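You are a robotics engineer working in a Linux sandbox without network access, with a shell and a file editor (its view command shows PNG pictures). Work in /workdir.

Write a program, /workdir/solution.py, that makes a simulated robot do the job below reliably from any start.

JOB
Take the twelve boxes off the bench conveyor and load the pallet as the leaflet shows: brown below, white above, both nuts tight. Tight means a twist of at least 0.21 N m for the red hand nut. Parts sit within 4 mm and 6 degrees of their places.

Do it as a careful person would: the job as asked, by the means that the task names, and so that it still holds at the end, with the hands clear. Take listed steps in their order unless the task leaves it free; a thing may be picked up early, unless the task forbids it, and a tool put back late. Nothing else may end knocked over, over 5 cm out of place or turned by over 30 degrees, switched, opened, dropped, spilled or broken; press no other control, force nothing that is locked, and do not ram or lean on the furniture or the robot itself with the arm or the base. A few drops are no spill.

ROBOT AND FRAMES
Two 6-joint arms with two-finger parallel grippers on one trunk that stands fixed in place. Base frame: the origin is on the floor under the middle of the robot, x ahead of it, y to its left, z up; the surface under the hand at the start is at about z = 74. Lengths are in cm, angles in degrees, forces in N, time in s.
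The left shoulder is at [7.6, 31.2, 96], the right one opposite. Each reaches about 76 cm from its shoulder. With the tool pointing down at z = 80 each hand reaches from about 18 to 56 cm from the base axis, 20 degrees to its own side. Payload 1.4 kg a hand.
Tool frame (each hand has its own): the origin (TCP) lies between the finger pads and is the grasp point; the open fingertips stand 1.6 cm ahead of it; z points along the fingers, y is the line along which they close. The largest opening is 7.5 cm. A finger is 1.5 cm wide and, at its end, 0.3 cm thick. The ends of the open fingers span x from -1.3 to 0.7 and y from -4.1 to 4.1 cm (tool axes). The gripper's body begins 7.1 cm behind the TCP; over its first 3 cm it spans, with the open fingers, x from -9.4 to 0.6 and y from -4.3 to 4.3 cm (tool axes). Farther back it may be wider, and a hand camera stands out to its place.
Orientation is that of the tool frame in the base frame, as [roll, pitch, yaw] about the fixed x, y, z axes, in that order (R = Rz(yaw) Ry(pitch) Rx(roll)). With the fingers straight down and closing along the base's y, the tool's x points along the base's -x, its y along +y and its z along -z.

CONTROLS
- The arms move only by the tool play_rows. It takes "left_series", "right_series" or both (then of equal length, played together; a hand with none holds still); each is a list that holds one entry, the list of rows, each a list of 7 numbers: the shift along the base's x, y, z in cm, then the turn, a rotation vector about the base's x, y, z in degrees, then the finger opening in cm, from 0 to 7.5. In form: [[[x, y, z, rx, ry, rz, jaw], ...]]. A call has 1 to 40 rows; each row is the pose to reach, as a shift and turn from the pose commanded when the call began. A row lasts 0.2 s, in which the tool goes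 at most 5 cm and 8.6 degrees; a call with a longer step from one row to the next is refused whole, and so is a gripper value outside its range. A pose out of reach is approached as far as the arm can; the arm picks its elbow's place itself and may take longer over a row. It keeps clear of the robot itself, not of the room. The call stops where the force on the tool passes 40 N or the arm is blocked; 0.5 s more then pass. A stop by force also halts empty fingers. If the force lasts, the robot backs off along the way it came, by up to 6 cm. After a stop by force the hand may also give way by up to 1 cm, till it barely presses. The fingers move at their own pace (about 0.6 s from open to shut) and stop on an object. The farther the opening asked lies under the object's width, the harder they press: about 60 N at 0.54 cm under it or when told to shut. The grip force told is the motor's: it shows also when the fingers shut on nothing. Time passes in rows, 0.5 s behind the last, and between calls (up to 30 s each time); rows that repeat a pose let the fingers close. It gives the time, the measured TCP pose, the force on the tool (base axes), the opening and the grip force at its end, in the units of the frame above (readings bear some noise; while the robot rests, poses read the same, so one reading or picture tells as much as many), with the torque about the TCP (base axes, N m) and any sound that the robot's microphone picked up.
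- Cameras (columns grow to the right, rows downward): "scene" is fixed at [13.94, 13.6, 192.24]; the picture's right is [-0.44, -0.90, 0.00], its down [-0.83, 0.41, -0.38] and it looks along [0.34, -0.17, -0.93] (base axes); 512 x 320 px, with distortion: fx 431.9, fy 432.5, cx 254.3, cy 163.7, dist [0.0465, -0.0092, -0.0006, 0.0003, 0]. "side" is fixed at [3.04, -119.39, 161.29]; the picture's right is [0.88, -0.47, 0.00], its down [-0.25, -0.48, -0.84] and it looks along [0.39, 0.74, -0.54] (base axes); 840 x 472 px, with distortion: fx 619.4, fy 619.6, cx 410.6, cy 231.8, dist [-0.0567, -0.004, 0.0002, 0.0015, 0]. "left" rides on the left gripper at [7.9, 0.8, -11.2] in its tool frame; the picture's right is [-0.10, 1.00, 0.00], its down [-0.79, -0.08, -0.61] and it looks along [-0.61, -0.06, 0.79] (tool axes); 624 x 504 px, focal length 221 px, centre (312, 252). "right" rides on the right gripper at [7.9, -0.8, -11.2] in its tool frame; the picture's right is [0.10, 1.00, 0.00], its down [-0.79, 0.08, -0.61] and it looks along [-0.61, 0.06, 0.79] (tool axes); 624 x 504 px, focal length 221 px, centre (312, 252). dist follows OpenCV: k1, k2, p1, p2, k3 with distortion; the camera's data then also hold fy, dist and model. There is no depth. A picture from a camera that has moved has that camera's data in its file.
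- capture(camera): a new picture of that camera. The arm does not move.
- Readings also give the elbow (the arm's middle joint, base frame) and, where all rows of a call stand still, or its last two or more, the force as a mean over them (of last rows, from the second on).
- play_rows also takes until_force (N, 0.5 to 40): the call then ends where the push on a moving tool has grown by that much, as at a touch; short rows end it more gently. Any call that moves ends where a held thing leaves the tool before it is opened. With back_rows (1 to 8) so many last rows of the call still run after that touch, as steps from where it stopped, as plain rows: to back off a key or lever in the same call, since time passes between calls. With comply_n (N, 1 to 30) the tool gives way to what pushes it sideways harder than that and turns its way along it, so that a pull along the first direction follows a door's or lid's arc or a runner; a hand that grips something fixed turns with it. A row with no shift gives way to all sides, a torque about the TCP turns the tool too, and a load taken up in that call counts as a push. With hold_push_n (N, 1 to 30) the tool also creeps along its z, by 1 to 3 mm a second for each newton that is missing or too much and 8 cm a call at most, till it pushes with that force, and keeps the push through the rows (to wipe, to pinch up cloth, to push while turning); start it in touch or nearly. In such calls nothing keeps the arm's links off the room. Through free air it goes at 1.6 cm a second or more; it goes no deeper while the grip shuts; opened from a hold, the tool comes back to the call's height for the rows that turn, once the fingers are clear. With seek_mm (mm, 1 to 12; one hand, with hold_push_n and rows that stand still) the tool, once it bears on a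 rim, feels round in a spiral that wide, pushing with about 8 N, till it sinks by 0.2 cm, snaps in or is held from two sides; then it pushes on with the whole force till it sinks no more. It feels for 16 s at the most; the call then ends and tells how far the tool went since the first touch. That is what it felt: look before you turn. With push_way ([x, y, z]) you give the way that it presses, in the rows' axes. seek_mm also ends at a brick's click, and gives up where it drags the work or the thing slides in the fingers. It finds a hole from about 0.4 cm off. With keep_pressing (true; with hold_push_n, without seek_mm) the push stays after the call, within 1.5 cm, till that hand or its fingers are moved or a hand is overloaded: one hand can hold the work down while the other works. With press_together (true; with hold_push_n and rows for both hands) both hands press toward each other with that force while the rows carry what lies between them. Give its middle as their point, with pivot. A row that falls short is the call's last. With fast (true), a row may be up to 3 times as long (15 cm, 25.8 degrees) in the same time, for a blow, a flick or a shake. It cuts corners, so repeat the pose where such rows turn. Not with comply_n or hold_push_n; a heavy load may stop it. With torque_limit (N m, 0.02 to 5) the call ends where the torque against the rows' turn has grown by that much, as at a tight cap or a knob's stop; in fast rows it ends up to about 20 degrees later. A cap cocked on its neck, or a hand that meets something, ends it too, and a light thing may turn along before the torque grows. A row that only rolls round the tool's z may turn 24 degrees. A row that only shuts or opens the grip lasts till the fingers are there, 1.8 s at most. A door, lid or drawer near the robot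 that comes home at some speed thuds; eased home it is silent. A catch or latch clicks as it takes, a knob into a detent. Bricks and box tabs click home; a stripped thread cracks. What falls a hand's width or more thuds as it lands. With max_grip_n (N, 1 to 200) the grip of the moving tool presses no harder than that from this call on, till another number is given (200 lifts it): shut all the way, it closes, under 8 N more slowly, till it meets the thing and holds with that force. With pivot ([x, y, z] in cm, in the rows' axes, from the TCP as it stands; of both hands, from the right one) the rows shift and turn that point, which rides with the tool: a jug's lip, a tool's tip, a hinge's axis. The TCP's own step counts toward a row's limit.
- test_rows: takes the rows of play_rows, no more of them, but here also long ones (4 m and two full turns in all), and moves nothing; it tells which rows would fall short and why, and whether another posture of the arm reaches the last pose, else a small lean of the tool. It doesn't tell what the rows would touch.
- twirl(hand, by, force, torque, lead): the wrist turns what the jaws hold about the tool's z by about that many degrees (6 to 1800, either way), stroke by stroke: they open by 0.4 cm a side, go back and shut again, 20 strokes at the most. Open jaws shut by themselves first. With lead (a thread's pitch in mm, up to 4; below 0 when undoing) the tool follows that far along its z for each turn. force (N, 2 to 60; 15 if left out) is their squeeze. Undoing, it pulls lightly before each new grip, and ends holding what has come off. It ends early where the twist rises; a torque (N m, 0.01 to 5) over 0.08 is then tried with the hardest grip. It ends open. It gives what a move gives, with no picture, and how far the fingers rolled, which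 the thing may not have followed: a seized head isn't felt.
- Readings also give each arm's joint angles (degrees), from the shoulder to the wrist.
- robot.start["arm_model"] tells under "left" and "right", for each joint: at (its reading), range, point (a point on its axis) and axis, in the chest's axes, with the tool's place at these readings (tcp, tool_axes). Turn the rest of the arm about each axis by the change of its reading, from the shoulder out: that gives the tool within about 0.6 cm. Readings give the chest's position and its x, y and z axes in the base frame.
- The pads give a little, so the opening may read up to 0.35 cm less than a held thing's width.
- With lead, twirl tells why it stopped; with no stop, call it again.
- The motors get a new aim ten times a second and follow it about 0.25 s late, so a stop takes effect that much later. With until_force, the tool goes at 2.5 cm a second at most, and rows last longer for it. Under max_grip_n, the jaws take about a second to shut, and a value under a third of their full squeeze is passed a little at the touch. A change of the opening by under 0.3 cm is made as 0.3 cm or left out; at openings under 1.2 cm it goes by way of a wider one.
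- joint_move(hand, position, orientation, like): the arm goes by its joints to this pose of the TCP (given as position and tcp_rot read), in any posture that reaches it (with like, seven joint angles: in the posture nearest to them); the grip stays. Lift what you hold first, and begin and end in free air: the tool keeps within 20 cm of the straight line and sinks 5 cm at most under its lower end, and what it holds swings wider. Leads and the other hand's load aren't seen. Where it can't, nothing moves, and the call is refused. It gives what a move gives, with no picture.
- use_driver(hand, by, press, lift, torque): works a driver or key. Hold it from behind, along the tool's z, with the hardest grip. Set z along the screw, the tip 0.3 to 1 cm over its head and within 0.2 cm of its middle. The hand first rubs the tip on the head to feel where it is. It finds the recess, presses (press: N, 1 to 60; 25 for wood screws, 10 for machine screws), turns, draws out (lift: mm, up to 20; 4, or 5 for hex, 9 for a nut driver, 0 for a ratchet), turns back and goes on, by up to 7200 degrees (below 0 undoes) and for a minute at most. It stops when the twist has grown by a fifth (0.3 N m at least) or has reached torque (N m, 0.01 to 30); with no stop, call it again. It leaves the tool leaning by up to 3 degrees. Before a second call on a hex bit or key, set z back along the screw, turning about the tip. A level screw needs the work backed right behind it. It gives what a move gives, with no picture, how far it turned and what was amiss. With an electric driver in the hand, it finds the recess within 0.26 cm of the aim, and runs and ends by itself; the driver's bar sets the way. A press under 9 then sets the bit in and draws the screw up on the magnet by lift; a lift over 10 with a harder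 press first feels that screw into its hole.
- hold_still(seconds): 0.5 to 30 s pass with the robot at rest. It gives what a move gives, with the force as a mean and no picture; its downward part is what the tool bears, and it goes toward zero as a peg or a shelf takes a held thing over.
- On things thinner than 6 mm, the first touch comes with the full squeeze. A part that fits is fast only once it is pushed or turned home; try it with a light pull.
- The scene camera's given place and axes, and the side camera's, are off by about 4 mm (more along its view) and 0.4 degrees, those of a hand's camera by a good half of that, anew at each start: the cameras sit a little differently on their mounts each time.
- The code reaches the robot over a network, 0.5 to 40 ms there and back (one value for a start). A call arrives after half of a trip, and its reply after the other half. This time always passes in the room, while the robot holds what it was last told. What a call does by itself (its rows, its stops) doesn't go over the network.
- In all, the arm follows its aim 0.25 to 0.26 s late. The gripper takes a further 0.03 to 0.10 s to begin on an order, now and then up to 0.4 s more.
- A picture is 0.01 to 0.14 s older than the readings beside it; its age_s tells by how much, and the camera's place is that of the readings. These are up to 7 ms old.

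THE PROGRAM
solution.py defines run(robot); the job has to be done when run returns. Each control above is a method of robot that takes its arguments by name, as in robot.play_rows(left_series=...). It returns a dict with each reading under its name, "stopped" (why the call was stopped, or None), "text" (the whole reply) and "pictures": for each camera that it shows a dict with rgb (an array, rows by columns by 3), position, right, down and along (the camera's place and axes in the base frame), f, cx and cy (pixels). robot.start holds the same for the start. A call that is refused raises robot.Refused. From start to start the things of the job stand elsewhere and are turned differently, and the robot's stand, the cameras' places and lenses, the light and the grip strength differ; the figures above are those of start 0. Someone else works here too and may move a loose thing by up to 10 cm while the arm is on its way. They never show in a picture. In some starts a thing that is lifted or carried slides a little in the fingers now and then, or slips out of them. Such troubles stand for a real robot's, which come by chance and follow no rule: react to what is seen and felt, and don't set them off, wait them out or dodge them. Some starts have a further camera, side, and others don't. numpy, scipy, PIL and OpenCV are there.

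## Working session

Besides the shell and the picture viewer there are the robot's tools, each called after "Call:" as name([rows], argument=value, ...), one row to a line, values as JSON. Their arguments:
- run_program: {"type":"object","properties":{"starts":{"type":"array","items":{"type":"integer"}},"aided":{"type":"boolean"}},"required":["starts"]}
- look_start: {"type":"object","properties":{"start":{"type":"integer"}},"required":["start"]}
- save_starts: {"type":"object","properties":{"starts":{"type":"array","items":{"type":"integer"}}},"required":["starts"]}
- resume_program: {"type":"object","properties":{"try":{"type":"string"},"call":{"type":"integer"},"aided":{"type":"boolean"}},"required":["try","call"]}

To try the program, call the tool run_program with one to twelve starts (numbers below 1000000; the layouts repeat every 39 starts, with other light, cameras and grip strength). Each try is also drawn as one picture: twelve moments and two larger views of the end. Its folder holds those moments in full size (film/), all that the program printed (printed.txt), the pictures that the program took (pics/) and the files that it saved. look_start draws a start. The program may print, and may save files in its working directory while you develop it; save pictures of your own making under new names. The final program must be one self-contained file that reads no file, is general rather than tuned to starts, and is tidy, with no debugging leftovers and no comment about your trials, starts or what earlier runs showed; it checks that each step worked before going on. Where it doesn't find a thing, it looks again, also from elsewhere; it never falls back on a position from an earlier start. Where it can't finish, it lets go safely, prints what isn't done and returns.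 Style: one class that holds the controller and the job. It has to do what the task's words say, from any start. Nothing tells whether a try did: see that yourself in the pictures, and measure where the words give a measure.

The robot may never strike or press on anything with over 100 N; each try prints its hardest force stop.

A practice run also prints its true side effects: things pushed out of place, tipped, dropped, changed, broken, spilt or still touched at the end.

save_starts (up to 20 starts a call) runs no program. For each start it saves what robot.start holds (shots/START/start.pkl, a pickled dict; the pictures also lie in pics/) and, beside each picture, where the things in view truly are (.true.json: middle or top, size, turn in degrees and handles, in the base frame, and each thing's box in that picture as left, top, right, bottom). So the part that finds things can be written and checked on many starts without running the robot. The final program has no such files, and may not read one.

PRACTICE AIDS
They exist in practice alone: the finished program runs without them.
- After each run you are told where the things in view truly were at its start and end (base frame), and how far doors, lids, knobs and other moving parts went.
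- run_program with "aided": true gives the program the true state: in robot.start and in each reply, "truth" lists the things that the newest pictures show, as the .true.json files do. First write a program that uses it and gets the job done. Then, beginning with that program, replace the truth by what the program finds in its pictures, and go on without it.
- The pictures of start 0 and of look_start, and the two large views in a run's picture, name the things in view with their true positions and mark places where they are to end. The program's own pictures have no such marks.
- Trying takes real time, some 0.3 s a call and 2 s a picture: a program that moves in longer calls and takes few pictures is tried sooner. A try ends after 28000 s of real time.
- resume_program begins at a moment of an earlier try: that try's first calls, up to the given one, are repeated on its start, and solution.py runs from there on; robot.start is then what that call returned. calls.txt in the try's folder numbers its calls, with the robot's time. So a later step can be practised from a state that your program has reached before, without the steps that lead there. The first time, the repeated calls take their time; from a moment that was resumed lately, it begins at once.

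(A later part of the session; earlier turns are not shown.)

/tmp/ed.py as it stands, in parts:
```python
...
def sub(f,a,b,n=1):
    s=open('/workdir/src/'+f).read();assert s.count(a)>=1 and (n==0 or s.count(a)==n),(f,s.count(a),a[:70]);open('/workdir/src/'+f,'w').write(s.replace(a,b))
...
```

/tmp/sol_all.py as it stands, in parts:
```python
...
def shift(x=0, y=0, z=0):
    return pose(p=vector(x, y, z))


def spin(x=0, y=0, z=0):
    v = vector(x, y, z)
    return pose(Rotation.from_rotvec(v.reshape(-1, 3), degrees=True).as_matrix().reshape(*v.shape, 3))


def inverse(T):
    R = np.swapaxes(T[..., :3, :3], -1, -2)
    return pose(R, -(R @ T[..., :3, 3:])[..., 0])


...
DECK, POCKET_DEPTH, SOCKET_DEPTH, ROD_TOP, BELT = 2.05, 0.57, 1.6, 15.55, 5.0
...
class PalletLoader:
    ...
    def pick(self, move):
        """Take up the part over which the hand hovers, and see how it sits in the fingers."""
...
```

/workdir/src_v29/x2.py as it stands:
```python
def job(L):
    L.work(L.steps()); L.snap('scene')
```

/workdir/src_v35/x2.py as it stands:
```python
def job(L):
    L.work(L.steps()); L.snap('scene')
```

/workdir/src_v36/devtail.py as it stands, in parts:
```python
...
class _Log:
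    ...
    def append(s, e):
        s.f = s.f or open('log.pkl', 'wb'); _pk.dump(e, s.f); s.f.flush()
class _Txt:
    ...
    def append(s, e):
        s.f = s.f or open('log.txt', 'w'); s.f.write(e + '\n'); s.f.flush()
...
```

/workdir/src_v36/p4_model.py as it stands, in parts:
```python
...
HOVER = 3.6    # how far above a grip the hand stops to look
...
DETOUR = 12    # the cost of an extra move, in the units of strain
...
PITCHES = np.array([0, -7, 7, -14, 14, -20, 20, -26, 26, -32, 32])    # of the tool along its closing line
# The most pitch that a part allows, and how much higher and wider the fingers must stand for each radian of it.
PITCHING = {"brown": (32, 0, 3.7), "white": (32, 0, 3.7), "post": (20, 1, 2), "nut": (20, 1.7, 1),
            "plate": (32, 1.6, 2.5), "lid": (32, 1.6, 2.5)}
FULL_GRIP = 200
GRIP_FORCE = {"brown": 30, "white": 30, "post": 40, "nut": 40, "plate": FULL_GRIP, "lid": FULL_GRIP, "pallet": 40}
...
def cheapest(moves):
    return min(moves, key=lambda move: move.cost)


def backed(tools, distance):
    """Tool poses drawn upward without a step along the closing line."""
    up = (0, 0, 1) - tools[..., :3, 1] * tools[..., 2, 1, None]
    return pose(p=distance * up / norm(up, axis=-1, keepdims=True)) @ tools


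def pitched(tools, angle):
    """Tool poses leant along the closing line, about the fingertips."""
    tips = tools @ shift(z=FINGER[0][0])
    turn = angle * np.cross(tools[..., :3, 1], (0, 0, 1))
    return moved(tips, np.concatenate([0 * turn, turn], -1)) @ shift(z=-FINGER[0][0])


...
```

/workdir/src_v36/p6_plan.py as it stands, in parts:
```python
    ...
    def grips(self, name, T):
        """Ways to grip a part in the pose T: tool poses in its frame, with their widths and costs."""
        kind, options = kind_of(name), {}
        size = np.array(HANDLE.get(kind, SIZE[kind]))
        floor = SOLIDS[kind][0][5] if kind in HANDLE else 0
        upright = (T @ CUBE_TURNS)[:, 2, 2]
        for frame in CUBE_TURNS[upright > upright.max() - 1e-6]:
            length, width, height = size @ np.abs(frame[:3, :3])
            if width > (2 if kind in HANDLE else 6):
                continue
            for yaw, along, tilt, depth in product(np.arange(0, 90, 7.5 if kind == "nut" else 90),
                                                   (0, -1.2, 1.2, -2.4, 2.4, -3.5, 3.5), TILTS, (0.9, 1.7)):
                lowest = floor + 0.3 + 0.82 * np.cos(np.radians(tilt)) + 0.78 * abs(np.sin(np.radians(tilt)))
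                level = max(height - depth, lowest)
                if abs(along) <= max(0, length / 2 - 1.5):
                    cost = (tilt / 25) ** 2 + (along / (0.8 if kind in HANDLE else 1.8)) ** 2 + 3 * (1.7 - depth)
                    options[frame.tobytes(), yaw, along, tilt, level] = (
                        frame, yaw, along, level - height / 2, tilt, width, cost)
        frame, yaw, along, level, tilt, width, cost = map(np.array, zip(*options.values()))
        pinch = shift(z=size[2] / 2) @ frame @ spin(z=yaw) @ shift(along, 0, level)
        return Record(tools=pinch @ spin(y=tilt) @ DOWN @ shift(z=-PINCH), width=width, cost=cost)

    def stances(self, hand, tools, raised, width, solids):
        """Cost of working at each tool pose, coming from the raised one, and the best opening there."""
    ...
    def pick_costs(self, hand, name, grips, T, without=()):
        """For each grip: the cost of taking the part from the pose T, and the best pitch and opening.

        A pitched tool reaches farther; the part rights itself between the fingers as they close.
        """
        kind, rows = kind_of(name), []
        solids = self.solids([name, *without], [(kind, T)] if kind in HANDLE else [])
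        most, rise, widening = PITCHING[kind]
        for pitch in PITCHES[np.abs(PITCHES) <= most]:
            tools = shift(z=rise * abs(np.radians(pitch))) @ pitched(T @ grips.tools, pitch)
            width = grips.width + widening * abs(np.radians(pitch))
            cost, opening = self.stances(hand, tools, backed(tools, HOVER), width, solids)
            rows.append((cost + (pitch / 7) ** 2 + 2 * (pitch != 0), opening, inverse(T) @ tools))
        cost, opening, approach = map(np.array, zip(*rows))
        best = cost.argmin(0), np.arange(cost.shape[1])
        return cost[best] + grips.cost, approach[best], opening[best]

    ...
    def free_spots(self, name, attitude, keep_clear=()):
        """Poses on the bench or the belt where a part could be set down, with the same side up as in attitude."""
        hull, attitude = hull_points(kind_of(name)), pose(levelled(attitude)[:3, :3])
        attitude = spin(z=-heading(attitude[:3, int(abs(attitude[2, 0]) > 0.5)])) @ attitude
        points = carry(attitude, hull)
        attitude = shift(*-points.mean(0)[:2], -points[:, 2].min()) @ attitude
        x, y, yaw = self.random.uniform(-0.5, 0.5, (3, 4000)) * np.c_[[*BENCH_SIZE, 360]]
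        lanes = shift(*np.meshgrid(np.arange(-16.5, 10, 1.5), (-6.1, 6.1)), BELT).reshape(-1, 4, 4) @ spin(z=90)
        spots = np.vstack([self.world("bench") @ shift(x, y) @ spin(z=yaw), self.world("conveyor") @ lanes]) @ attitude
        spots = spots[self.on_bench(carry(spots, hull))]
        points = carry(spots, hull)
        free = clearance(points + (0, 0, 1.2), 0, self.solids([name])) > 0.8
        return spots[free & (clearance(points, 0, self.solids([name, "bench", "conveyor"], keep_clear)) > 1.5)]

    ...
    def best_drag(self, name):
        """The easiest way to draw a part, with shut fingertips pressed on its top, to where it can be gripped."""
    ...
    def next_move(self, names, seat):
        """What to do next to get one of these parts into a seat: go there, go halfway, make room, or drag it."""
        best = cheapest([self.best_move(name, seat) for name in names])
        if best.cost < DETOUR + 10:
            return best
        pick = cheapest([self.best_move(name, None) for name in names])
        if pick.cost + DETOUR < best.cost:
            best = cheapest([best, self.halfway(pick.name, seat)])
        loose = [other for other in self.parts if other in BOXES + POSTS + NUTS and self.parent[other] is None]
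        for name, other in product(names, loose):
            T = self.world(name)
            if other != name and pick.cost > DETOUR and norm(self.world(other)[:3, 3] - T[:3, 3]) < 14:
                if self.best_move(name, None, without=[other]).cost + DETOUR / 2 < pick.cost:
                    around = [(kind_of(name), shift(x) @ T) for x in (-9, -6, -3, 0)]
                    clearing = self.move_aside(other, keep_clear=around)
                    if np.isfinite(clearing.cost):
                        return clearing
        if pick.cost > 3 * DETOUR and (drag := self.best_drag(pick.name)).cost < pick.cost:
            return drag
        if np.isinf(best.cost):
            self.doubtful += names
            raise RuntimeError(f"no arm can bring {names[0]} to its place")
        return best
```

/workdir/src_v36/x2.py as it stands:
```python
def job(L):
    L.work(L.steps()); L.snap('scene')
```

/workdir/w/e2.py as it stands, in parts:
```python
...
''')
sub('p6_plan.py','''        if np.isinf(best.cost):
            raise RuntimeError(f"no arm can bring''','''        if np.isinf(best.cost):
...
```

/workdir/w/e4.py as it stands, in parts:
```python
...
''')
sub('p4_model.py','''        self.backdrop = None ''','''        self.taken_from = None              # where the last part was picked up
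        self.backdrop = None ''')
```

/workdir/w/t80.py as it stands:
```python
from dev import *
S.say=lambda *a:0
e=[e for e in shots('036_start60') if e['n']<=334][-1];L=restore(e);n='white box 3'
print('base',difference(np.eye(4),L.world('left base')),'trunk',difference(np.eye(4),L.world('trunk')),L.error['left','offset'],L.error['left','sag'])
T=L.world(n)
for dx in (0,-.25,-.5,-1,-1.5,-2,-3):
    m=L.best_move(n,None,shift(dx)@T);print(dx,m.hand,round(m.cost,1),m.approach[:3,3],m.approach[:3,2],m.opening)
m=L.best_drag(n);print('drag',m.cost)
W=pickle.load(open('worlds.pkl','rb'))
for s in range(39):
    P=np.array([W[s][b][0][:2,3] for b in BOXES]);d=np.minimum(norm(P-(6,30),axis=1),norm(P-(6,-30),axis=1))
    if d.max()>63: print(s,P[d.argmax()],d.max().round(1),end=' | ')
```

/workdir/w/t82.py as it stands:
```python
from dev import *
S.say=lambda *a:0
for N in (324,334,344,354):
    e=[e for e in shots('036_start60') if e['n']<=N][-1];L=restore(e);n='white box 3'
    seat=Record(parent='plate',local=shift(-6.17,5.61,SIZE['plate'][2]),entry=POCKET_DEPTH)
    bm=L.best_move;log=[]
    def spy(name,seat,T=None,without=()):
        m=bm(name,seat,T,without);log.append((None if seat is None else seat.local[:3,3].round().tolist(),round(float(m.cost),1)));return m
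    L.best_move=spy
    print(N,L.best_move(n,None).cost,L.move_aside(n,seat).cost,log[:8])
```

```bash
cd /workdir/w; python - <<'E'
from ed import *
sub('p6_plan.py','''        lanes = shift(*np.meshgrid(np.arange(-16.5, 10, 1.5), (-6.1, 6.1)), BELT).reshape(-1, 4, 4) @ spin(z=90)
''','''        u, v, turn = np.transpose(list(product(np.arange(-16.5, 10, 1.5), (-6.1, 6.1), (-90, 90))))
        lanes = shift(u, v, BELT) @ spin(z=turn)
''')
sub('p4_model.py','''# The most pitch that a part allows, and how much higher and wider the fingers must stand for each radian of it.
PITCHING = {"brown": (32, 0, 3.7), "white": (32, 0, 3.7), "post": (20, 1, 2), "nut": (20, 1.7, 1),
            "plate": (32, 1.6, 2.5), "lid": (32, 1.6, 2.5)}
''','''# The most pitch that a part allows, and how much higher, deeper and wider the fingers stand for each radian of it.
PITCHING = {"brown": (32, 0, 1.1, 3.7), "white": (32, 0, 1.1, 3.7), "post": (20, 1, 0, 2), "nut": (20, 1.7, 0, 1),
            "plate": (32, 1.6, 0, 2.5), "lid": (32, 1.6, 0, 2.5)}
''')
sub('p6_plan.py','''        most, rise, widening = PITCHING[kind]
        for pitch in PITCHES[np.abs(PITCHES) <= most]:
            tools = shift(z=rise * abs(np.radians(pitch))) @ pitched(T @ grips.tools, pitch)
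            width = grips.width + widening * abs(np.radians(pitch))
            cost, opening = self.stances(hand, tools, backed(tools, HOVER), width, solids)
            rows.append((cost + (pitch / 7) ** 2 + 2 * (pitch != 0), opening, inverse(T) @ tools))
''','''        most, *rates = PITCHING[kind]
        for pitch in PITCHES[np.abs(PITCHES) <= most]:
            higher, deeper, wider = np.multiply(rates, abs(np.radians(pitch)))
            tools = shift(z=higher) @ backed(pitched(T @ grips.tools, pitch), -deeper)
            cost, opening = self.stances(hand, tools, backed(tools, HOVER), grips.width + wider, solids)
            cost += (pitch / 7) ** 2 * (1 + grips.shallow) + 2 * (pitch != 0)
            rows.append((cost, opening, inverse(T) @ tools))
''')
sub('p6_plan.py','''                        frame, yaw, along, level - height / 2, tilt, width, cost)
        frame, yaw, along, level, tilt, width, cost = map(np.array, zip(*options.values()))
''','''                        frame, yaw, along, level - height / 2, tilt, width, 1.7 - depth, cost)
        frame, yaw, along, level, tilt, width, shallow, cost = map(np.array, zip(*options.values()))
''')
sub('p6_plan.py','''width=width, cost=cost)''','''width=width, shallow=shallow, cost=cost)''')
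sub('p6_plan.py','''        if pick.cost > 3 * DETOUR and (drag := self.best_drag(pick.name)).cost < pick.cost:
            return drag
''','''        if best.cost > 5 * DETOUR:
            best = cheapest([best, self.best_drag(pick.name)])
''')
E
grep -n "afterwards =" ../src/p6_plan.py; OMP_NUM_THREADS=1 python t82.py; OMP_NUM_THREADS=1 python t80.py | head -9
```

```text
156:            afterwards = self.best_move(name, None, goal).cost + norm(way) + 2 * DETOUR
324 36.387885211710255 39.958078502815745 [(None, 36.4), ([36.0, 7.0, 79.0], 38.6), ([-6.0, 6.0, 0.0], 4.5), ([37.0, 7.0, 79.0], 36.8), ([-6.0, 6.0, 0.0], 3.2)]
334 36.218057713716775 39.76990989591725 [(None, 36.2), ([36.0, 7.0, 79.0], 38.4), ([-6.0, 6.0, 0.0], 4.5), ([37.0, 7.0, 79.0], 36.6), ([-6.0, 6.0, 0.0], 3.1)]
344 38.86701043921036 42.38057560386222 [(None, 38.9), ([36.0, 7.0, 79.0], 41.1), ([-6.0, 6.0, 0.0], 4.5), ([37.0, 7.0, 79.0], 39.3), ([-6.0, 6.0, 0.0], 3.1)]
354 37.86276129869154 41.3525978684087 [(None, 37.9), ([36.0, 7.0, 79.0], 40.0), ([-6.0, 6.0, 0.0], 4.5), ([37.0, 7.0, 79.0], 38.3), ([-6.0, 6.0, 0.0], 3.1)]
base [-1.24  0.54 -0.04  0.13 -0.7   1.28] trunk [-0.69  0.17 -0.11  0.15 -0.22  1.17] [ 0.09  0.13 -0.34 -2.7  -0.68 -2.9 ] [ 0.   -0.48  0.26 -1.22 -1.59  0.  ]
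0 left 36.2 [-2.99 -0.25  3.55] [ 0.74  0.36 -0.57] 6.266469834361287
-0.25 left 34.7 [-2.91 -0.34  3.6 ] [ 0.64  0.41 -0.65] 6.266469834361287
-0.5 left 33.6 [-1.71 -0.34  3.6 ] [ 0.64  0.41 -0.65] 6.266469834361287
-1 left 30.8 [-1.42 -0.5   3.71] [ 0.27  0.51 -0.81] 6.966469834361287
-1.5 left 29.8 [-1.42 -0.5   3.71] [ 0.27  0.51 -0.81] 6.966469834361287
-2 left 25.0 [-2.99 -0.26  3.68] [ 0.74  0.3  -0.6 ] 6.579006740418545
-3 left 20.9 [-1.52 -0.43  3.83] [ 0.41  0.4  -0.82] 6.579006740418545
drag 55.893828804365015
```

```bash
cd /workdir; ls; cd src; ls -la; cat build.sh; wc -l p*.py; diff -r ../src_v36 . | head -150
```

```text
pics
runs
shots
solution.py
solution_v32.py
src
src_v26
src_v29
src_v35
src_v36
start0
w
total 396
drwxr-xr-x  2 agent agent   4096 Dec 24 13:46 .
drwxr-xr-x 12 agent agent   4096 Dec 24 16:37 ..
-rw-r--r--  1 agent agent 216110 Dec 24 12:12 _res.py
-rwxr-xr-x  1 agent agent    332 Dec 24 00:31 build.sh
-rw-r--r--  1 agent agent   2446 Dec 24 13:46 devtail.py
-rw-r--r--  1 agent agent   1210 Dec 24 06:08 drop.py
-rw-r--r--  1 agent agent   8357 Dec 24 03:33 p1_geometry.py
-rw-r--r--  1 agent agent   8919 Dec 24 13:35 p2_parts.py
-rw-r--r--  1 agent agent  15222 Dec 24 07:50 p3_vision.py
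-rw-r--r--  1 agent agent  29450 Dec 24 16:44 p4_model.py
-rw-r--r--  1 agent agent  10325 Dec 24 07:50 p5_move.py
-rw-r--r--  1 agent agent  12219 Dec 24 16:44 p6_plan.py
-rw-r--r--  1 agent agent  16140 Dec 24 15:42 p7_hands.py
-rw-r--r--  1 agent agent   4934 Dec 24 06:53 p8_pallet.py
-rw-r--r--  1 agent agent   3504 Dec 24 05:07 p8a_nuts.py
-rw-r--r--  1 agent agent   5753 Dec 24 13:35 p9_job.py
-rw-r--r--  1 agent agent    562 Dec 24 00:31 x1.py
-rw-r--r--  1 agent agent     51 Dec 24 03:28 x2.py
-rw-r--r--  1 agent agent     55 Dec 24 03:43 x3.py
-rw-r--r--  1 agent agent    712 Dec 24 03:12 x4.py
-rw-r--r--  1 agent agent   1333 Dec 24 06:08 x5.py
-rw-r--r--  1 agent agent   1365 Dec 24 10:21 x6.py
-rw-r--r--  1 agent agent    112 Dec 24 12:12 x7.py
-rw-r--r--  1 agent agent    763 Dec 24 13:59 x8.py
#!/bin/sh
# build.sh [experiment.py]: dev build; build.sh final: clean build
cd /workdir/src
if [ "$1" = final ]; then cat p[0-9]*.py | grep -v '# DEV$' > ../solution.py; else cat p[0-9]*.py devtail.py ${1:-x_all.py} > ../solution.py; fi
python -c "import ast;ast.parse(open('/workdir/solution.py').read())" && wc -l ../solution.py
   182 p1_geometry.py
   154 p2_parts.py
   255 p3_vision.py
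   484 p4_model.py
   177 p5_move.py
   189 p6_plan.py
   296 p7_hands.py
    77 p8_pallet.py
    59 p8a_nuts.py
   108 p9_job.py
  1981 total
diff -r ../src_v36/p4_model.py ./p4_model.py
25,27c25,27
< # The most pitch that a part allows, and how much higher and wider the fingers must stand for each radian of it.
< PITCHING = {"brown": (32, 0, 3.7), "white": (32, 0, 3.7), "post": (20, 1, 2), "nut": (20, 1.7, 1),
<             "plate": (32, 1.6, 2.5), "lid": (32, 1.6, 2.5)}
---
> # The most pitch that a part allows, and how much higher, deeper and wider the fingers stand for each radian of it.
> PITCHING = {"brown": (32, 0, 1.1, 3.7), "white": (32, 0, 1.1, 3.7), "post": (20, 1, 0, 2), "nut": (20, 1.7, 0, 1),
>             "plate": (32, 1.6, 0, 2.5), "lid": (32, 1.6, 0, 2.5)}
diff -r ../src_v36/p6_plan.py ./p6_plan.py
20,21c20,21
<                         frame, yaw, along, level - height / 2, tilt, width, cost)
<         frame, yaw, along, level, tilt, width, cost = map(np.array, zip(*options.values()))
---
>                         frame, yaw, along, level - height / 2, tilt, width, 1.7 - depth, cost)
>         frame, yaw, along, level, tilt, width, shallow, cost = map(np.array, zip(*options.values()))
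23c23
<         return Record(tools=pinch @ spin(y=tilt) @ DOWN @ shift(z=-PINCH), width=width, cost=cost)
---
>         return Record(tools=pinch @ spin(y=tilt) @ DOWN @ shift(z=-PINCH), width=width, shallow=shallow, cost=cost)
47c47
<         most, rise, widening = PITCHING[kind]
---
>         most, *rates = PITCHING[kind]
49,52c49,53
<             tools = shift(z=rise * abs(np.radians(pitch))) @ pitched(T @ grips.tools, pitch)
<             width = grips.width + widening * abs(np.radians(pitch))
<             cost, opening = self.stances(hand, tools, backed(tools, HOVER), width, solids)
<             rows.append((cost + (pitch / 7) ** 2 + 2 * (pitch != 0), opening, inverse(T) @ tools))
---
>             higher, deeper, wider = np.multiply(rates, abs(np.radians(pitch)))
>             tools = shift(z=higher) @ backed(pitched(T @ grips.tools, pitch), -deeper)
>             cost, opening = self.stances(hand, tools, backed(tools, HOVER), grips.width + wider, solids)
>             cost += (pitch / 7) ** 2 * (1 + grips.shallow) + 2 * (pitch != 0)
>             rows.append((cost, opening, inverse(T) @ tools))
101c102,103
<         lanes = shift(*np.meshgrid(np.arange(-16.5, 10, 1.5), (-6.1, 6.1)), BELT).reshape(-1, 4, 4) @ spin(z=90)
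---
>         u, v, turn = np.transpose(list(product(np.arange(-16.5, 10, 1.5), (-6.1, 6.1), (-90, 90))))
>         lanes = shift(u, v, BELT) @ spin(z=turn)
181,182c183,184
<         if pick.cost > 3 * DETOUR and (drag := self.best_drag(pick.name)).cost < pick.cost:
<             return drag
---
>         if best.cost > 5 * DETOUR:
>             best = cheapest([best, self.best_drag(pick.name)])
```

```bash
cd /workdir/src; ./build.sh x2.py; cd ../w; cat dry.py | head -80; (OMP_NUM_THREADS=1 python dry.py 19 21 38 2 > dryA.txt 2>&1 &) ; (OMP_NUM_THREADS=1 python dry.py 7 3 26 30 > dryB.txt 2>&1 &)
```

```text
2026 ../solution.py
# plan the whole job for layouts without the robot
from dev import *
W=pickle.load(open('/workdir/w/worlds.pkl','rb'));st0=pickle.load(open('/workdir/shots/0/start.pkl','rb'))
class Stop(Exception): pass
class Dry(PalletLoader):
    def carry_out(L,m):
        if np.isinf(m.cost): raise RuntimeError('inf')
        L.out.append(f"{m.name[0]}{m.name[-1]}{'' if m.seat.parent else '~'}{m.hand[0].upper()}{m.cost:.0f}");L.put(m.name,L.world(m.seat.parent)@m.seat.local,.1,m.seat.parent);L.moves.append(m)
    def examine(L,*a): pass
    def come_over(L,*a): raise Stop
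    def haul(L,holds,costs,width,motion):
        try: super().haul(holds,costs,width,motion)
        except Stop: L.local['pallet']=moved(L.local['pallet'],motion)
def world(s):
    L=Dry(Still(st0));L.out=[];L.moves=[]
    def say(*a):
        if a[0]=='HAUL': L.out.append(f"H{a[1][0].upper()}{a[2][0]:.0f}:{a[4]:.0f}")
        if a[0]=='STROKE': L.out.append(f"S{a[2][0].upper()}{a[3]:.0f}/{(a[4]-1)*7.5:.0f}/t{np.degrees(np.arccos(-a[5][2])):.0f}")
    S.say=say
    for n in sorted(W[s],key=lambda n:n!='rack'): L.put(n,W[s][n][0],.1,W[s][n][1])
    L.home=L.world('pallet');return L
def go(L,steps):
    for st in steps:
        try: st[1](*st[2:])
        except Stop: pass
        except RuntimeError as e: L.out.append('FAIL '+str(e));break
if __name__=='__main__':
    for s in map(int,sys.argv[1:]):
        L=world(s);t=time.time();go(L,L.steps()[1:-1]);print(s,*L.out,f'({time.time()-t:.0f}s)',flush=True)
```

```bash
cd /workdir/src; cat p1_geometry.py p2_parts.py
```

```text
"""Load the coupon pallet: brown boxes, layer plate, white boxes, corner posts, lid and hand nuts.

The program keeps a 3-D model of the bench. Every picture is compared with a drawing of that model,
and a Kalman filter corrects the poses of the parts together with the errors of arms and cameras.
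Grips and paths are planned in the model; each step is checked by sight and by where the hand rests.

Lengths are in cm, angles in degrees. A pose is a 4 x 4 matrix; most helpers take stacks of them.
"""
from collections import Counter
from contextlib import suppress
from itertools import product
from types import SimpleNamespace as Record

import cv2
import numpy as np
from numpy.linalg import norm, solve
from scipy.sparse.csgraph import dijkstra
from scipy.spatial.transform import Rotation

# ------------------------------------------------------------------------------------------ poses


def vector(x, y, z):
    return np.stack(np.broadcast_arrays(x, y, z), -1).astype(float)


def pose(R=np.eye(3), p=(0, 0, 0)):
    T = np.zeros(np.broadcast_shapes(np.shape(R)[:-2], np.shape(p)[:-1]) + (4, 4))
    T[..., :3, :3], T[..., :3, 3], T[..., 3, 3] = R, p, 1
    return T


def shift(x=0, y=0, z=0):
    return pose(p=vector(x, y, z))


def spin(x=0, y=0, z=0):
    v = vector(x, y, z)
    return pose(Rotation.from_rotvec(v.reshape(-1, 3), degrees=True).as_matrix().reshape(*v.shape, 3))


def inverse(T):
    R = np.swapaxes(T[..., :3, :3], -1, -2)
    return pose(R, -(R @ T[..., :3, 3:])[..., 0])


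def carry(T, points):
    """Points given in the frame T, in the frame that T is given in."""
    return points @ np.swapaxes(T[..., :3, :3], -1, -2) + T[..., None, :3, 3]


def difference(A, B):
    """Shift and rotation vector that lead from pose A to pose B, in the outer axes."""
    R = B[..., :3, :3] @ np.swapaxes(A[..., :3, :3], -1, -2)
    turn = Rotation.from_matrix(R.reshape(-1, 3, 3)).as_rotvec(degrees=True).reshape(R.shape[:-1])
    return np.concatenate([B[..., :3, 3] - A[..., :3, 3], turn], -1)


def moved(T, step):
    """The pose T after a shift and turn such as difference gives."""
    turn = spin(step[..., 3], step[..., 4], step[..., 5])
    return pose((turn @ T)[..., :3, :3], T[..., :3, 3] + step[..., :3])


def nearest(poses, T):
    """Of several poses, the one that is turned most like T."""
    return poses[norm(difference(poses, T)[:, 3:], axis=1).argmin()]


def twist_basis(T):
    """Matrix from a small motion of the frame T, in its own axes, to that motion about the origin."""
    R = T[:3, :3]
    return np.block([[R, np.radians(np.cross(T[:3, 3], R.T).T)], [0 * R, R]])


def heading(v):
    return np.degrees(np.arctan2(v[..., 1], v[..., 0]))


def levelled(T):
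    """The pose T, turned so that its most upright axis is plumb."""
    k = np.abs(T[2, :3]).argmax()
    axis = np.cross(T[:3, k] * np.sign(T[2, k]), (0, 0, 1))
    return moved(T, np.r_[0, 0, 0, np.degrees(axis) / np.sinc(np.arcsin(norm(axis)) / np.pi)])


# ------------------------------------------------------------------------------------------- arms

SIDE = {"left": 1, "right": -1}
OTHER = {"left": "right", "right": "left"}
SHOULDER = {hand: np.array([6, 30 * side, 96.0]) for hand, side in SIDE.items()}
SHOULDER_OUT, UPPER_ARM, FOREARM, WRIST_LINK, FOREARM_BEND = 2.0, 26.4, 25.224, 7.4, np.radians(13.761)
WRIST_TO_TCP = np.array([4.4, 0, 16.63])
# Joints: swing, shoulder, elbow, wrist pitch, wrist yaw, roll.
JOINT_MIN = np.array([-120, -60, 26, -86, -84, -115.0])
JOINT_MAX = np.array([120, 115, 165, 86, 84, 115.0])
REST = {hand: np.array([92 * side, -15, 100, 75, 0, 0]) for hand, side in SIDE.items()}
FRICTION_LAG = np.array([0.18, 0.38, 0.08, 0.22, 0.2, 0.23])
FULL_OPENING, EMPTY = 7.5, 0.7    # fingers that shut farther than EMPTY hold nothing
CAMERA_PLACE, CAMERA_SLANT = np.array([7.9, 0, -11.2]), 17    # slant: from the fingers to mid-picture
DOWN = pose(np.diag([-1.0, 1, -1]))


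def arm_links(hand, joints):
    """The tool's pose, and the middles of the wrist motors and of stretches of the two long links."""
    swing, shoulder, elbow, pitch, yaw, roll = np.moveaxis(np.radians(joints), -1, 0)[..., None]
    out = np.concatenate([np.cos(swing), np.sin(swing), 0 * swing], -1)
    across = np.cross((0, 0, 1), out)
    upper, fore, link = (np.sin(a) * out + np.cos(a) * (0, 0, 1) for a in
                         (shoulder, shoulder + elbow - FOREARM_BEND, shoulder + elbow + pitch))
    at_elbow = SHOULDER[hand] + SHOULDER_OUT * out + UPPER_ARM * upper
    at_wrist = at_elbow + FOREARM * fore + WRIST_LINK * link
    z, top = np.cos(yaw) * link + np.sin(yaw) * across, np.cross(link, across)
    x = np.sin(roll) * np.cross(top, z) - np.cos(roll) * top
    R = np.stack([x, np.cross(z, x), z], -1)
    middles = [at_wrist + 5.4 * top] + [at_elbow + k * FOREARM * fore for k in (1, 0.8, 0.6, 0.4, 0.2)]
    middles += [at_elbow - k * UPPER_ARM * upper for k in (0, 0.25, 0.5)]
    return pose(R, at_wrist + R @ WRIST_TO_TCP), np.stack(middles, -2)


def forward(hand, joints):
    return arm_links(hand, joints)[0]


def backward(hand, T):
    """Joint angles for the tool pose T; NaN where it is out of reach."""
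    wrist = T[..., :3, 3] - T[..., :3, :3] @ WRIST_TO_TCP - SHOULDER[hand]
    swing = np.arctan2(wrist[..., 1], wrist[..., 0])
    cos, sin = np.cos(swing)[..., None], np.sin(swing)[..., None]
    out, up = cos * T[..., 0, :3] + sin * T[..., 1, :3], T[..., 2, :3]
    across = cos * T[..., 1, :3] - sin * T[..., 0, :3]
    rise = np.arctan2(up[..., 2], out[..., 2])
    top = np.cos(rise)[..., None] * up - np.sin(rise)[..., None] * out
    reach = norm(wrist[..., :2], axis=-1) - SHOULDER_OUT - WRIST_LINK * np.cos(rise)
    height = wrist[..., 2] - WRIST_LINK * np.sin(rise)
    straight = (reach ** 2 + height ** 2 - UPPER_ARM ** 2 - FOREARM ** 2) / (2 * UPPER_ARM * FOREARM)
    bend = np.arccos(np.where(np.abs(straight) < 1, straight, np.nan))
    shoulder = np.arctan2(reach, height) - np.arctan2(FOREARM * np.sin(bend), UPPER_ARM + FOREARM * straight)
    elbow = bend + FOREARM_BEND
    yaw, roll = np.arcsin(across[..., 2].clip(-1, 1)), np.arctan2(top[..., 1], -top[..., 0])
    return np.degrees(np.stack([swing, shoulder, elbow, np.pi / 2 - shoulder - elbow - rise, yaw, roll], -1))


def jacobian(hand, joints):
    """Shift and turn of the tool, in base axes, per degree of each joint."""
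    return difference(forward(hand, joints), forward(hand, joints + 0.01 * np.eye(6))).T / 0.01


def gravity_load(hand, joints):
    """How hard the gripper's weight bears on each joint, as a lever in units of 30 cm."""
    nudged = np.asarray(joints)[..., None, :] + np.vstack([np.zeros(6), np.eye(6)])
    height = forward(hand, nudged)[..., 2, :] @ (-4.4, 0, -13, 1)
    return np.degrees(height[..., 1:] - height[..., :1]) / 30


def strain(joints):
    """Cost of a posture: it grows toward the ends of the joints' ranges and is infinite beyond."""
    room = np.minimum((joints - JOINT_MIN) / (1, 1, 2, 1, 1, 1), JOINT_MAX - joints)
    return np.where(room > 0, 4 / (1 + room.clip(0) / 5) ** 2, np.inf).sum(-1)


# Sections of a finger in the tool frame: z, back edge x, thickness. Its front edge is at x = 0.78.
FINGER = ((1.62, -0.5, 0.26), (0.8, -1.1, 0.4), (0, -1.7, 0.5), (-1, -2.7, 0.62), (-2, -3.7, 0.85),
          (-3, -4.9, 1.15), (-4.2, -7, 1.7), (-5.7, -9.4, 2.3))
FINGERTIPS_DOWN = DOWN @ shift(z=-FINGER[0][0])
# Spheres (x, y, z, radius) that fill the gripper's body, its motor, and the camera on its stick.
GRIPPER_BODY = np.array(
    [(x, y, -7.4, 1.3) for x in np.linspace(-8, -0.6, 5) for y in (-3.1, -1, 1, 3.1)]
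    + [(-4.4, 0, z, 3) for z in (-10, -12.5, -15, -17.3)] + [(-8.2, 0, -9.5, 1.7), (8.5, 0, -12, 1.5)]
    + [(x, 0, -12, 0.45) for x in range(-1, 7)])


def gripper_spheres(hand, opening):
    """Spheres in the tool frame that fill the gripper; those far from the tips get a safety margin."""
    fingers = [(x, side * (opening + t) / 2, min(z, 1.5), t / 2) for z, back, t in FINGER for side in (-1, 1)
               for x in np.linspace(back + t / 2, 0.78 - t / 2, int(1.9 + (0.78 - back - t) / max(t, 0.8)))]
    spheres = np.vstack([fingers, GRIPPER_BODY])
    spheres[:, 1] += 0.1 * SIDE[hand] * spheres[:, 0] * (spheres[:, 2] == -12)
    spheres[:, 3] += np.interp(-spheres[:, 2], (0, 4, 7, 12), (0, 0.2, 0.6, 1.4))
    return spheres


# ------------------------------------------------------------------------------------------ parts
# A part's frame lies in the middle of its foot, with x along its length and z up.

BENCH_TOP = 74.0
BOX, POST, NUT = (10, 3.6, 5.4), (1.6, 1.6, 11.3), (3.08, 3.08, 1.65)
SIZE = {"brown": BOX, "white": BOX, "post": POST, "nut": NUT,
        "pallet": (28.4, 16.4, 2.05), "plate": (23.5, 16.05, 0.32), "lid": (28.45, 16.45, 0.33)}
HANDLE = {"plate": (1.1, 5.5, 3.4), "lid": (7.05, 1.3, 2.7)}
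DECK, POCKET_DEPTH, SOCKET_DEPTH, ROD_TOP, BELT = 2.05, 0.57, 1.6, 15.55, 5.0
PLATE_LEVEL, LID_LEVEL, NUT_LEVEL = 7.55, 13.53, 13.9
THREAD_RUN = 0.72    # a nut that is dropped on a rod rests this far above the lid
POCKETS = [(u, v) for v in (5.61, 0, -5.61) for u in (-6.17, 6.17)]
SOCKETS = [(u, v) for v in (6.61, -6.61) for u in (-12.94, 12.94)]
RODS = [(0, 5.61), (0, -5.61)]
RACK_SLOTS = [(0, v) for v in (7.8, 2.6, -2.6, -7.8)]
# What belongs to the bench, as seen from the post rack that is bolted to it.
FURNITURE = {"bench": (23.6, -6), "conveyor": (14.68, 27.6), "leaflet": (34.6, -16.1)}
BENCH_SIZE, BELT_SIZE = (63, 115), (40, 24.3)

PAINTS = {
    "void": (105, 105, 102), "bench": (148, 119, 88), "pallet": (58, 58, 59), "plate": (78, 148, 105),
    "lid": (71, 107, 175), "post": (235, 195, 55), "nut": (175, 48, 53), "brass": (190, 150, 80),
    "bore": (38, 26, 8), "brown": (164, 133, 99), "brown tape": (140, 98, 56), "white": (202, 200, 200),
    "white tape": (180, 183, 190), "steel": (110, 97, 92), "thread": (290, 285, 280), "belt": (112, 110, 112),
    "alloy": (135, 133, 135), "motor": (55, 58, 80), "card": (170, 168, 160), "hole": (100, 82, 70),
    "label": (190, 190, 190)}
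SHADE = 0.5    # brightness of an upright face, as against a level one
GLARE = {"nut": 100}    # how much white a highlight may add to a glossy paint
# Paints that mirror, or often lie in shadow.
ANY_COLOUR = ["void", "brown tape", "white tape", "steel", "thread", "brass", "bore", "hole", "belt", "bench", "card"]


def rectangle(x, y, a, b, z):
    return vector(x + a / 2 * np.array([-1, 1, 1, -1]), y + b / 2 * np.array([-1, -1, 1, 1]), z)


def circle(x, y, radius, z, corners=12):
    angles = np.arange(corners) * 2 * np.pi / corners
    radius *= 2 / (1 + np.cos(np.pi / corners))
    return vector(x + radius * np.cos(angles), y + radius * np.sin(angles), z)


def loft(lower, upper, paint):
    """Faces (corners, paint) of the solid between two outlines: top, bottom, then the sides."""
    sides = [np.array([lower[i - 1], lower[i], upper[i], upper[i - 1]]) for i in range(len(lower))]
    return [(corners, paint) for corners in [upper, lower[::-1]] + sides]


def block(x, y, a, b, low, high, paint):
    return loft(rectangle(x, y, a, b, low), rectangle(x, y, a, b, high), paint)


def cylinder(x, y, radius, low, high, paint, corners=8):
    return loft(circle(x, y, radius, low, corners), circle(x, y, radius, high, corners), paint)


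def fence(x, y, a, b, low, high, wall, chamfer, paint):
    """Faces of a wall round an a x b opening, chamfered on the inside."""
    outlines = [rectangle(x, y, a + 2 * out, b + 2 * out, z) for out, z in
                ((wall, low), (wall, high), (chamfer, high), (0, high - chamfer), (0, low))]
    return [face for lower, upper in zip(outlines, outlines[1:]) for face in loft(lower, upper, paint)[2:]]


def mesh(faces):
    """Faces packed for drawing. Those of one paint in one plane, or round one cylinder, form a surface."""
    normals = np.array([np.cross(corners, np.roll(corners, -1, 0)).sum(0) for corners, _ in faces])
    normals /= norm(normals, axis=1, keepdims=True)
    offsets = np.array([corners[0] @ n for (corners, _), n in zip(faces, normals)])
    surfaces = {}
    planes = np.c_[normals, offsets].round(2)
    planes[[paint in ("steel", "thread", "nut") for _, paint in faces] & (planes[:, 2] == 0)] = 0
    surface = [surfaces.setdefault((paint, *plane), len(surfaces)) for (_, paint), plane in zip(faces, planes)]
    return Record(points=np.vstack([corners for corners, _ in faces]), normals=normals, offsets=offsets,
                  first=np.cumsum([0] + [len(corners) for corners, _ in faces]), surface=surface,
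                  paints=[s[0] for s in surfaces], facing=np.array([s[1:4] for s in surfaces]))


def body(kind):
    """The main solid of a part, by which it is searched for."""
    if kind == "rack":
        return [face for slot in RACK_SLOTS for face in block(*slot, *POST[:2], 0.5, 0.5 + POST[2], "post")]
    if kind == "nut":
        return cylinder(0, 0, NUT[0] / 2, 0, NUT[2], kind, 16)
    return block(0, 0, *SIZE[kind][:2], 1.5 if kind == "pallet" else 0, SIZE[kind][2], kind)


def build_meshes(pockets):
    faces = {kind: body(kind) for kind in SIZE}
    for kind in ("brown", "white"):
        tape = block(0, 0, BOX[0] + 0.02, 1.4, BOX[2] - 2.05, BOX[2] + 0.01, kind + " tape")
        faces[kind] += [tape[0], tape[2], tape[4]]
    label = block(1.75, 0, 5.2, BOX[1] + 0.02, 0.93, 4.46, "label")[3][0]
    faces["brown"] += [(carry(spin(z=turn), label), "label") for turn in (0, 180)]
    for kind in ("pallet", "plate"):
        for pocket in pockets:
            faces[kind] += fence(*pocket, 10.33, 3.92, SIZE[kind][2], SIZE[kind][2] + POCKET_DEPTH, 0.38, 0.21, kind)
    for kind, (a, b, top) in HANDLE.items():
        faces[kind] += block(0, 0, a, b, SIZE[kind][2], top, kind)
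        faces[kind] += [(circle(*rod, 0.55, SIZE[kind][2] + 0.01), "hole") for rod in RODS]
    for u in (-12.8, 0, 12.8):
        faces["pallet"] += block(u, 0, 2.8, 16.3, 0, 1.5, "pallet")
    for socket in SOCKETS:
        faces["pallet"] += fence(*socket, 1.72, 1.72, DECK, DECK + SOCKET_DEPTH, 0.28, 0.11, "pallet")
    for rod in RODS:
        faces["pallet"] += cylinder(*rod, 0.38, DECK, ROD_TOP - 2.05, "steel")
        faces["pallet"] += cylinder(*rod, 0.38, ROD_TOP - 2.05, ROD_TOP, "thread")
    faces["nut"] += [(circle(0, 0, 0.66, NUT[2] + 0.01), "brass"), (circle(0, 0, 0.45, NUT[2] + 0.02), "bore")]
    faces["rack"] = block(0, 0, 3.2, 21.6, 0, 0.4, "pallet")
    for slot in RACK_SLOTS:
        faces["rack"] += fence(*slot, 1.7, 1.7, 0.4, 2.12, 0.45, 0.11, "pallet")
    faces["conveyor"] = block(0, 0, 42.4, BELT_SIZE[1], 1, BELT, "belt")
    for solid, paint in zip(SOLIDS["conveyor"][1:], ("alloy", "alloy", "alloy", "steel", "alloy", "motor")):
        faces["conveyor"] += block(*solid, paint)
    faces["bench"] = [(rectangle(0, 0, *BENCH_SIZE, 0), "bench")]
    faces["leaflet"] = [(np.array([(0, 21, 0), (0, -21, 0), (14.8, -21, 26.3), (14.8, 21, 26.3)]), "card")]
    return {kind: mesh(kind_faces) for kind, kind_faces in faces.items()}


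# Blocks (x, y, length, width, bottom, top) that the arms keep clear of.
SOLIDS = {kind: [(0, 0, a, b, 0, c)] for kind, (a, b, c) in SIZE.items()}
SOLIDS["pallet"] += [(0, 0, 23.4, 15.9, 0, DECK + POCKET_DEPTH)] + [(*rod, 0.7, 0.7, 0, ROD_TOP) for rod in RODS]
SOLIDS["pallet"] += [(*socket, 2.28, 2.28, 0, DECK + SOCKET_DEPTH) for socket in SOCKETS]
SOLIDS["plate"] = [(0, 0, *SIZE["plate"][:2], 0, 0.9), (0, 0, *HANDLE["plate"][:2], 0, HANDLE["plate"][2])]
SOLIDS["lid"] += [(0, 0, *HANDLE["lid"][:2], 0, HANDLE["lid"][2])]
SOLIDS["rack"] = [(0, 0, 3.2, 21.6, 0, 0.4)] + [(*slot, 2.6, 2.6, 0, 2.12) for slot in RACK_SLOTS]
SOLIDS["conveyor"] = [(0, 0, 43.4, 27.2, 0, BELT), (0, 12.88, 43.4, 1.44, 0.5, 5.2), (0, -12.88, 43.4, 1.44, 0.5, 5.2),
                      (-20, 0, 0.3, 27.2, BELT, 7.4), (0, 0, 40, 0.3, BELT, 6.44),
                      (25.2, 10.6, 6.6, 6.4, 0, 7), (25, 0, 5, 15, 1, 6)]
SOLIDS["bench"] = [(0, 0, BENCH_SIZE[0], 3 * BENCH_SIZE[1], -20, 0)]
SOLIDS["leaflet"] = [(10 + 1.12 * k, 0, 20, 42, 0, 2 * k + 2) for k in range(13)]
SOLIDS["trunk"] = [(0, 0, 33.6, 90, 60, 85.5), (0, 0, 23.5, 70, 60, 98), (0, 0, 24, 24, 0, 170)]
MESHES, FAR_MESHES = build_meshes(POCKETS), build_meshes([])    # from afar the pockets do not show


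def clearance(points, radii, solids):
    """Smallest gap between spheres (along the last axis but one) and blocks; at most about 6 cm."""
    flat = np.ascontiguousarray(points.reshape(-1, 3).T, np.float32)
    middle, extent = (flat.max(1) + flat.min(1)) / 2, np.ptp(flat, axis=1) / 2
    gap = np.full(flat.shape[1], 10, np.float32)
    for R, p, half in solids:
        if (np.abs(R @ middle + p[:, 0]) - np.abs(R) @ extent - half[:, 0]).max() < 6:
            out = np.abs(R @ flat + p) - half
            gap = np.minimum(gap, np.sqrt((out.clip(0) ** 2).sum(0)) + np.minimum(out.max(0), 0))
    return (gap.reshape(points.shape[:-1]) - radii).min(-1)


def hull_points(kind, spacing=1.3):
    """A grid of points on the outside of a part's main block."""
    a, b, c = SIZE[kind]
    axes = [np.linspace(-0.5, 0.5, int(length / spacing + 1.7)) for length in (a, b, c)]
    grid = vector(*np.meshgrid(*axes)).reshape(-1, 3)
    return (grid[np.abs(grid).max(1) == 0.5] + (0, 0, 0.5)) * (a, b, c)
```

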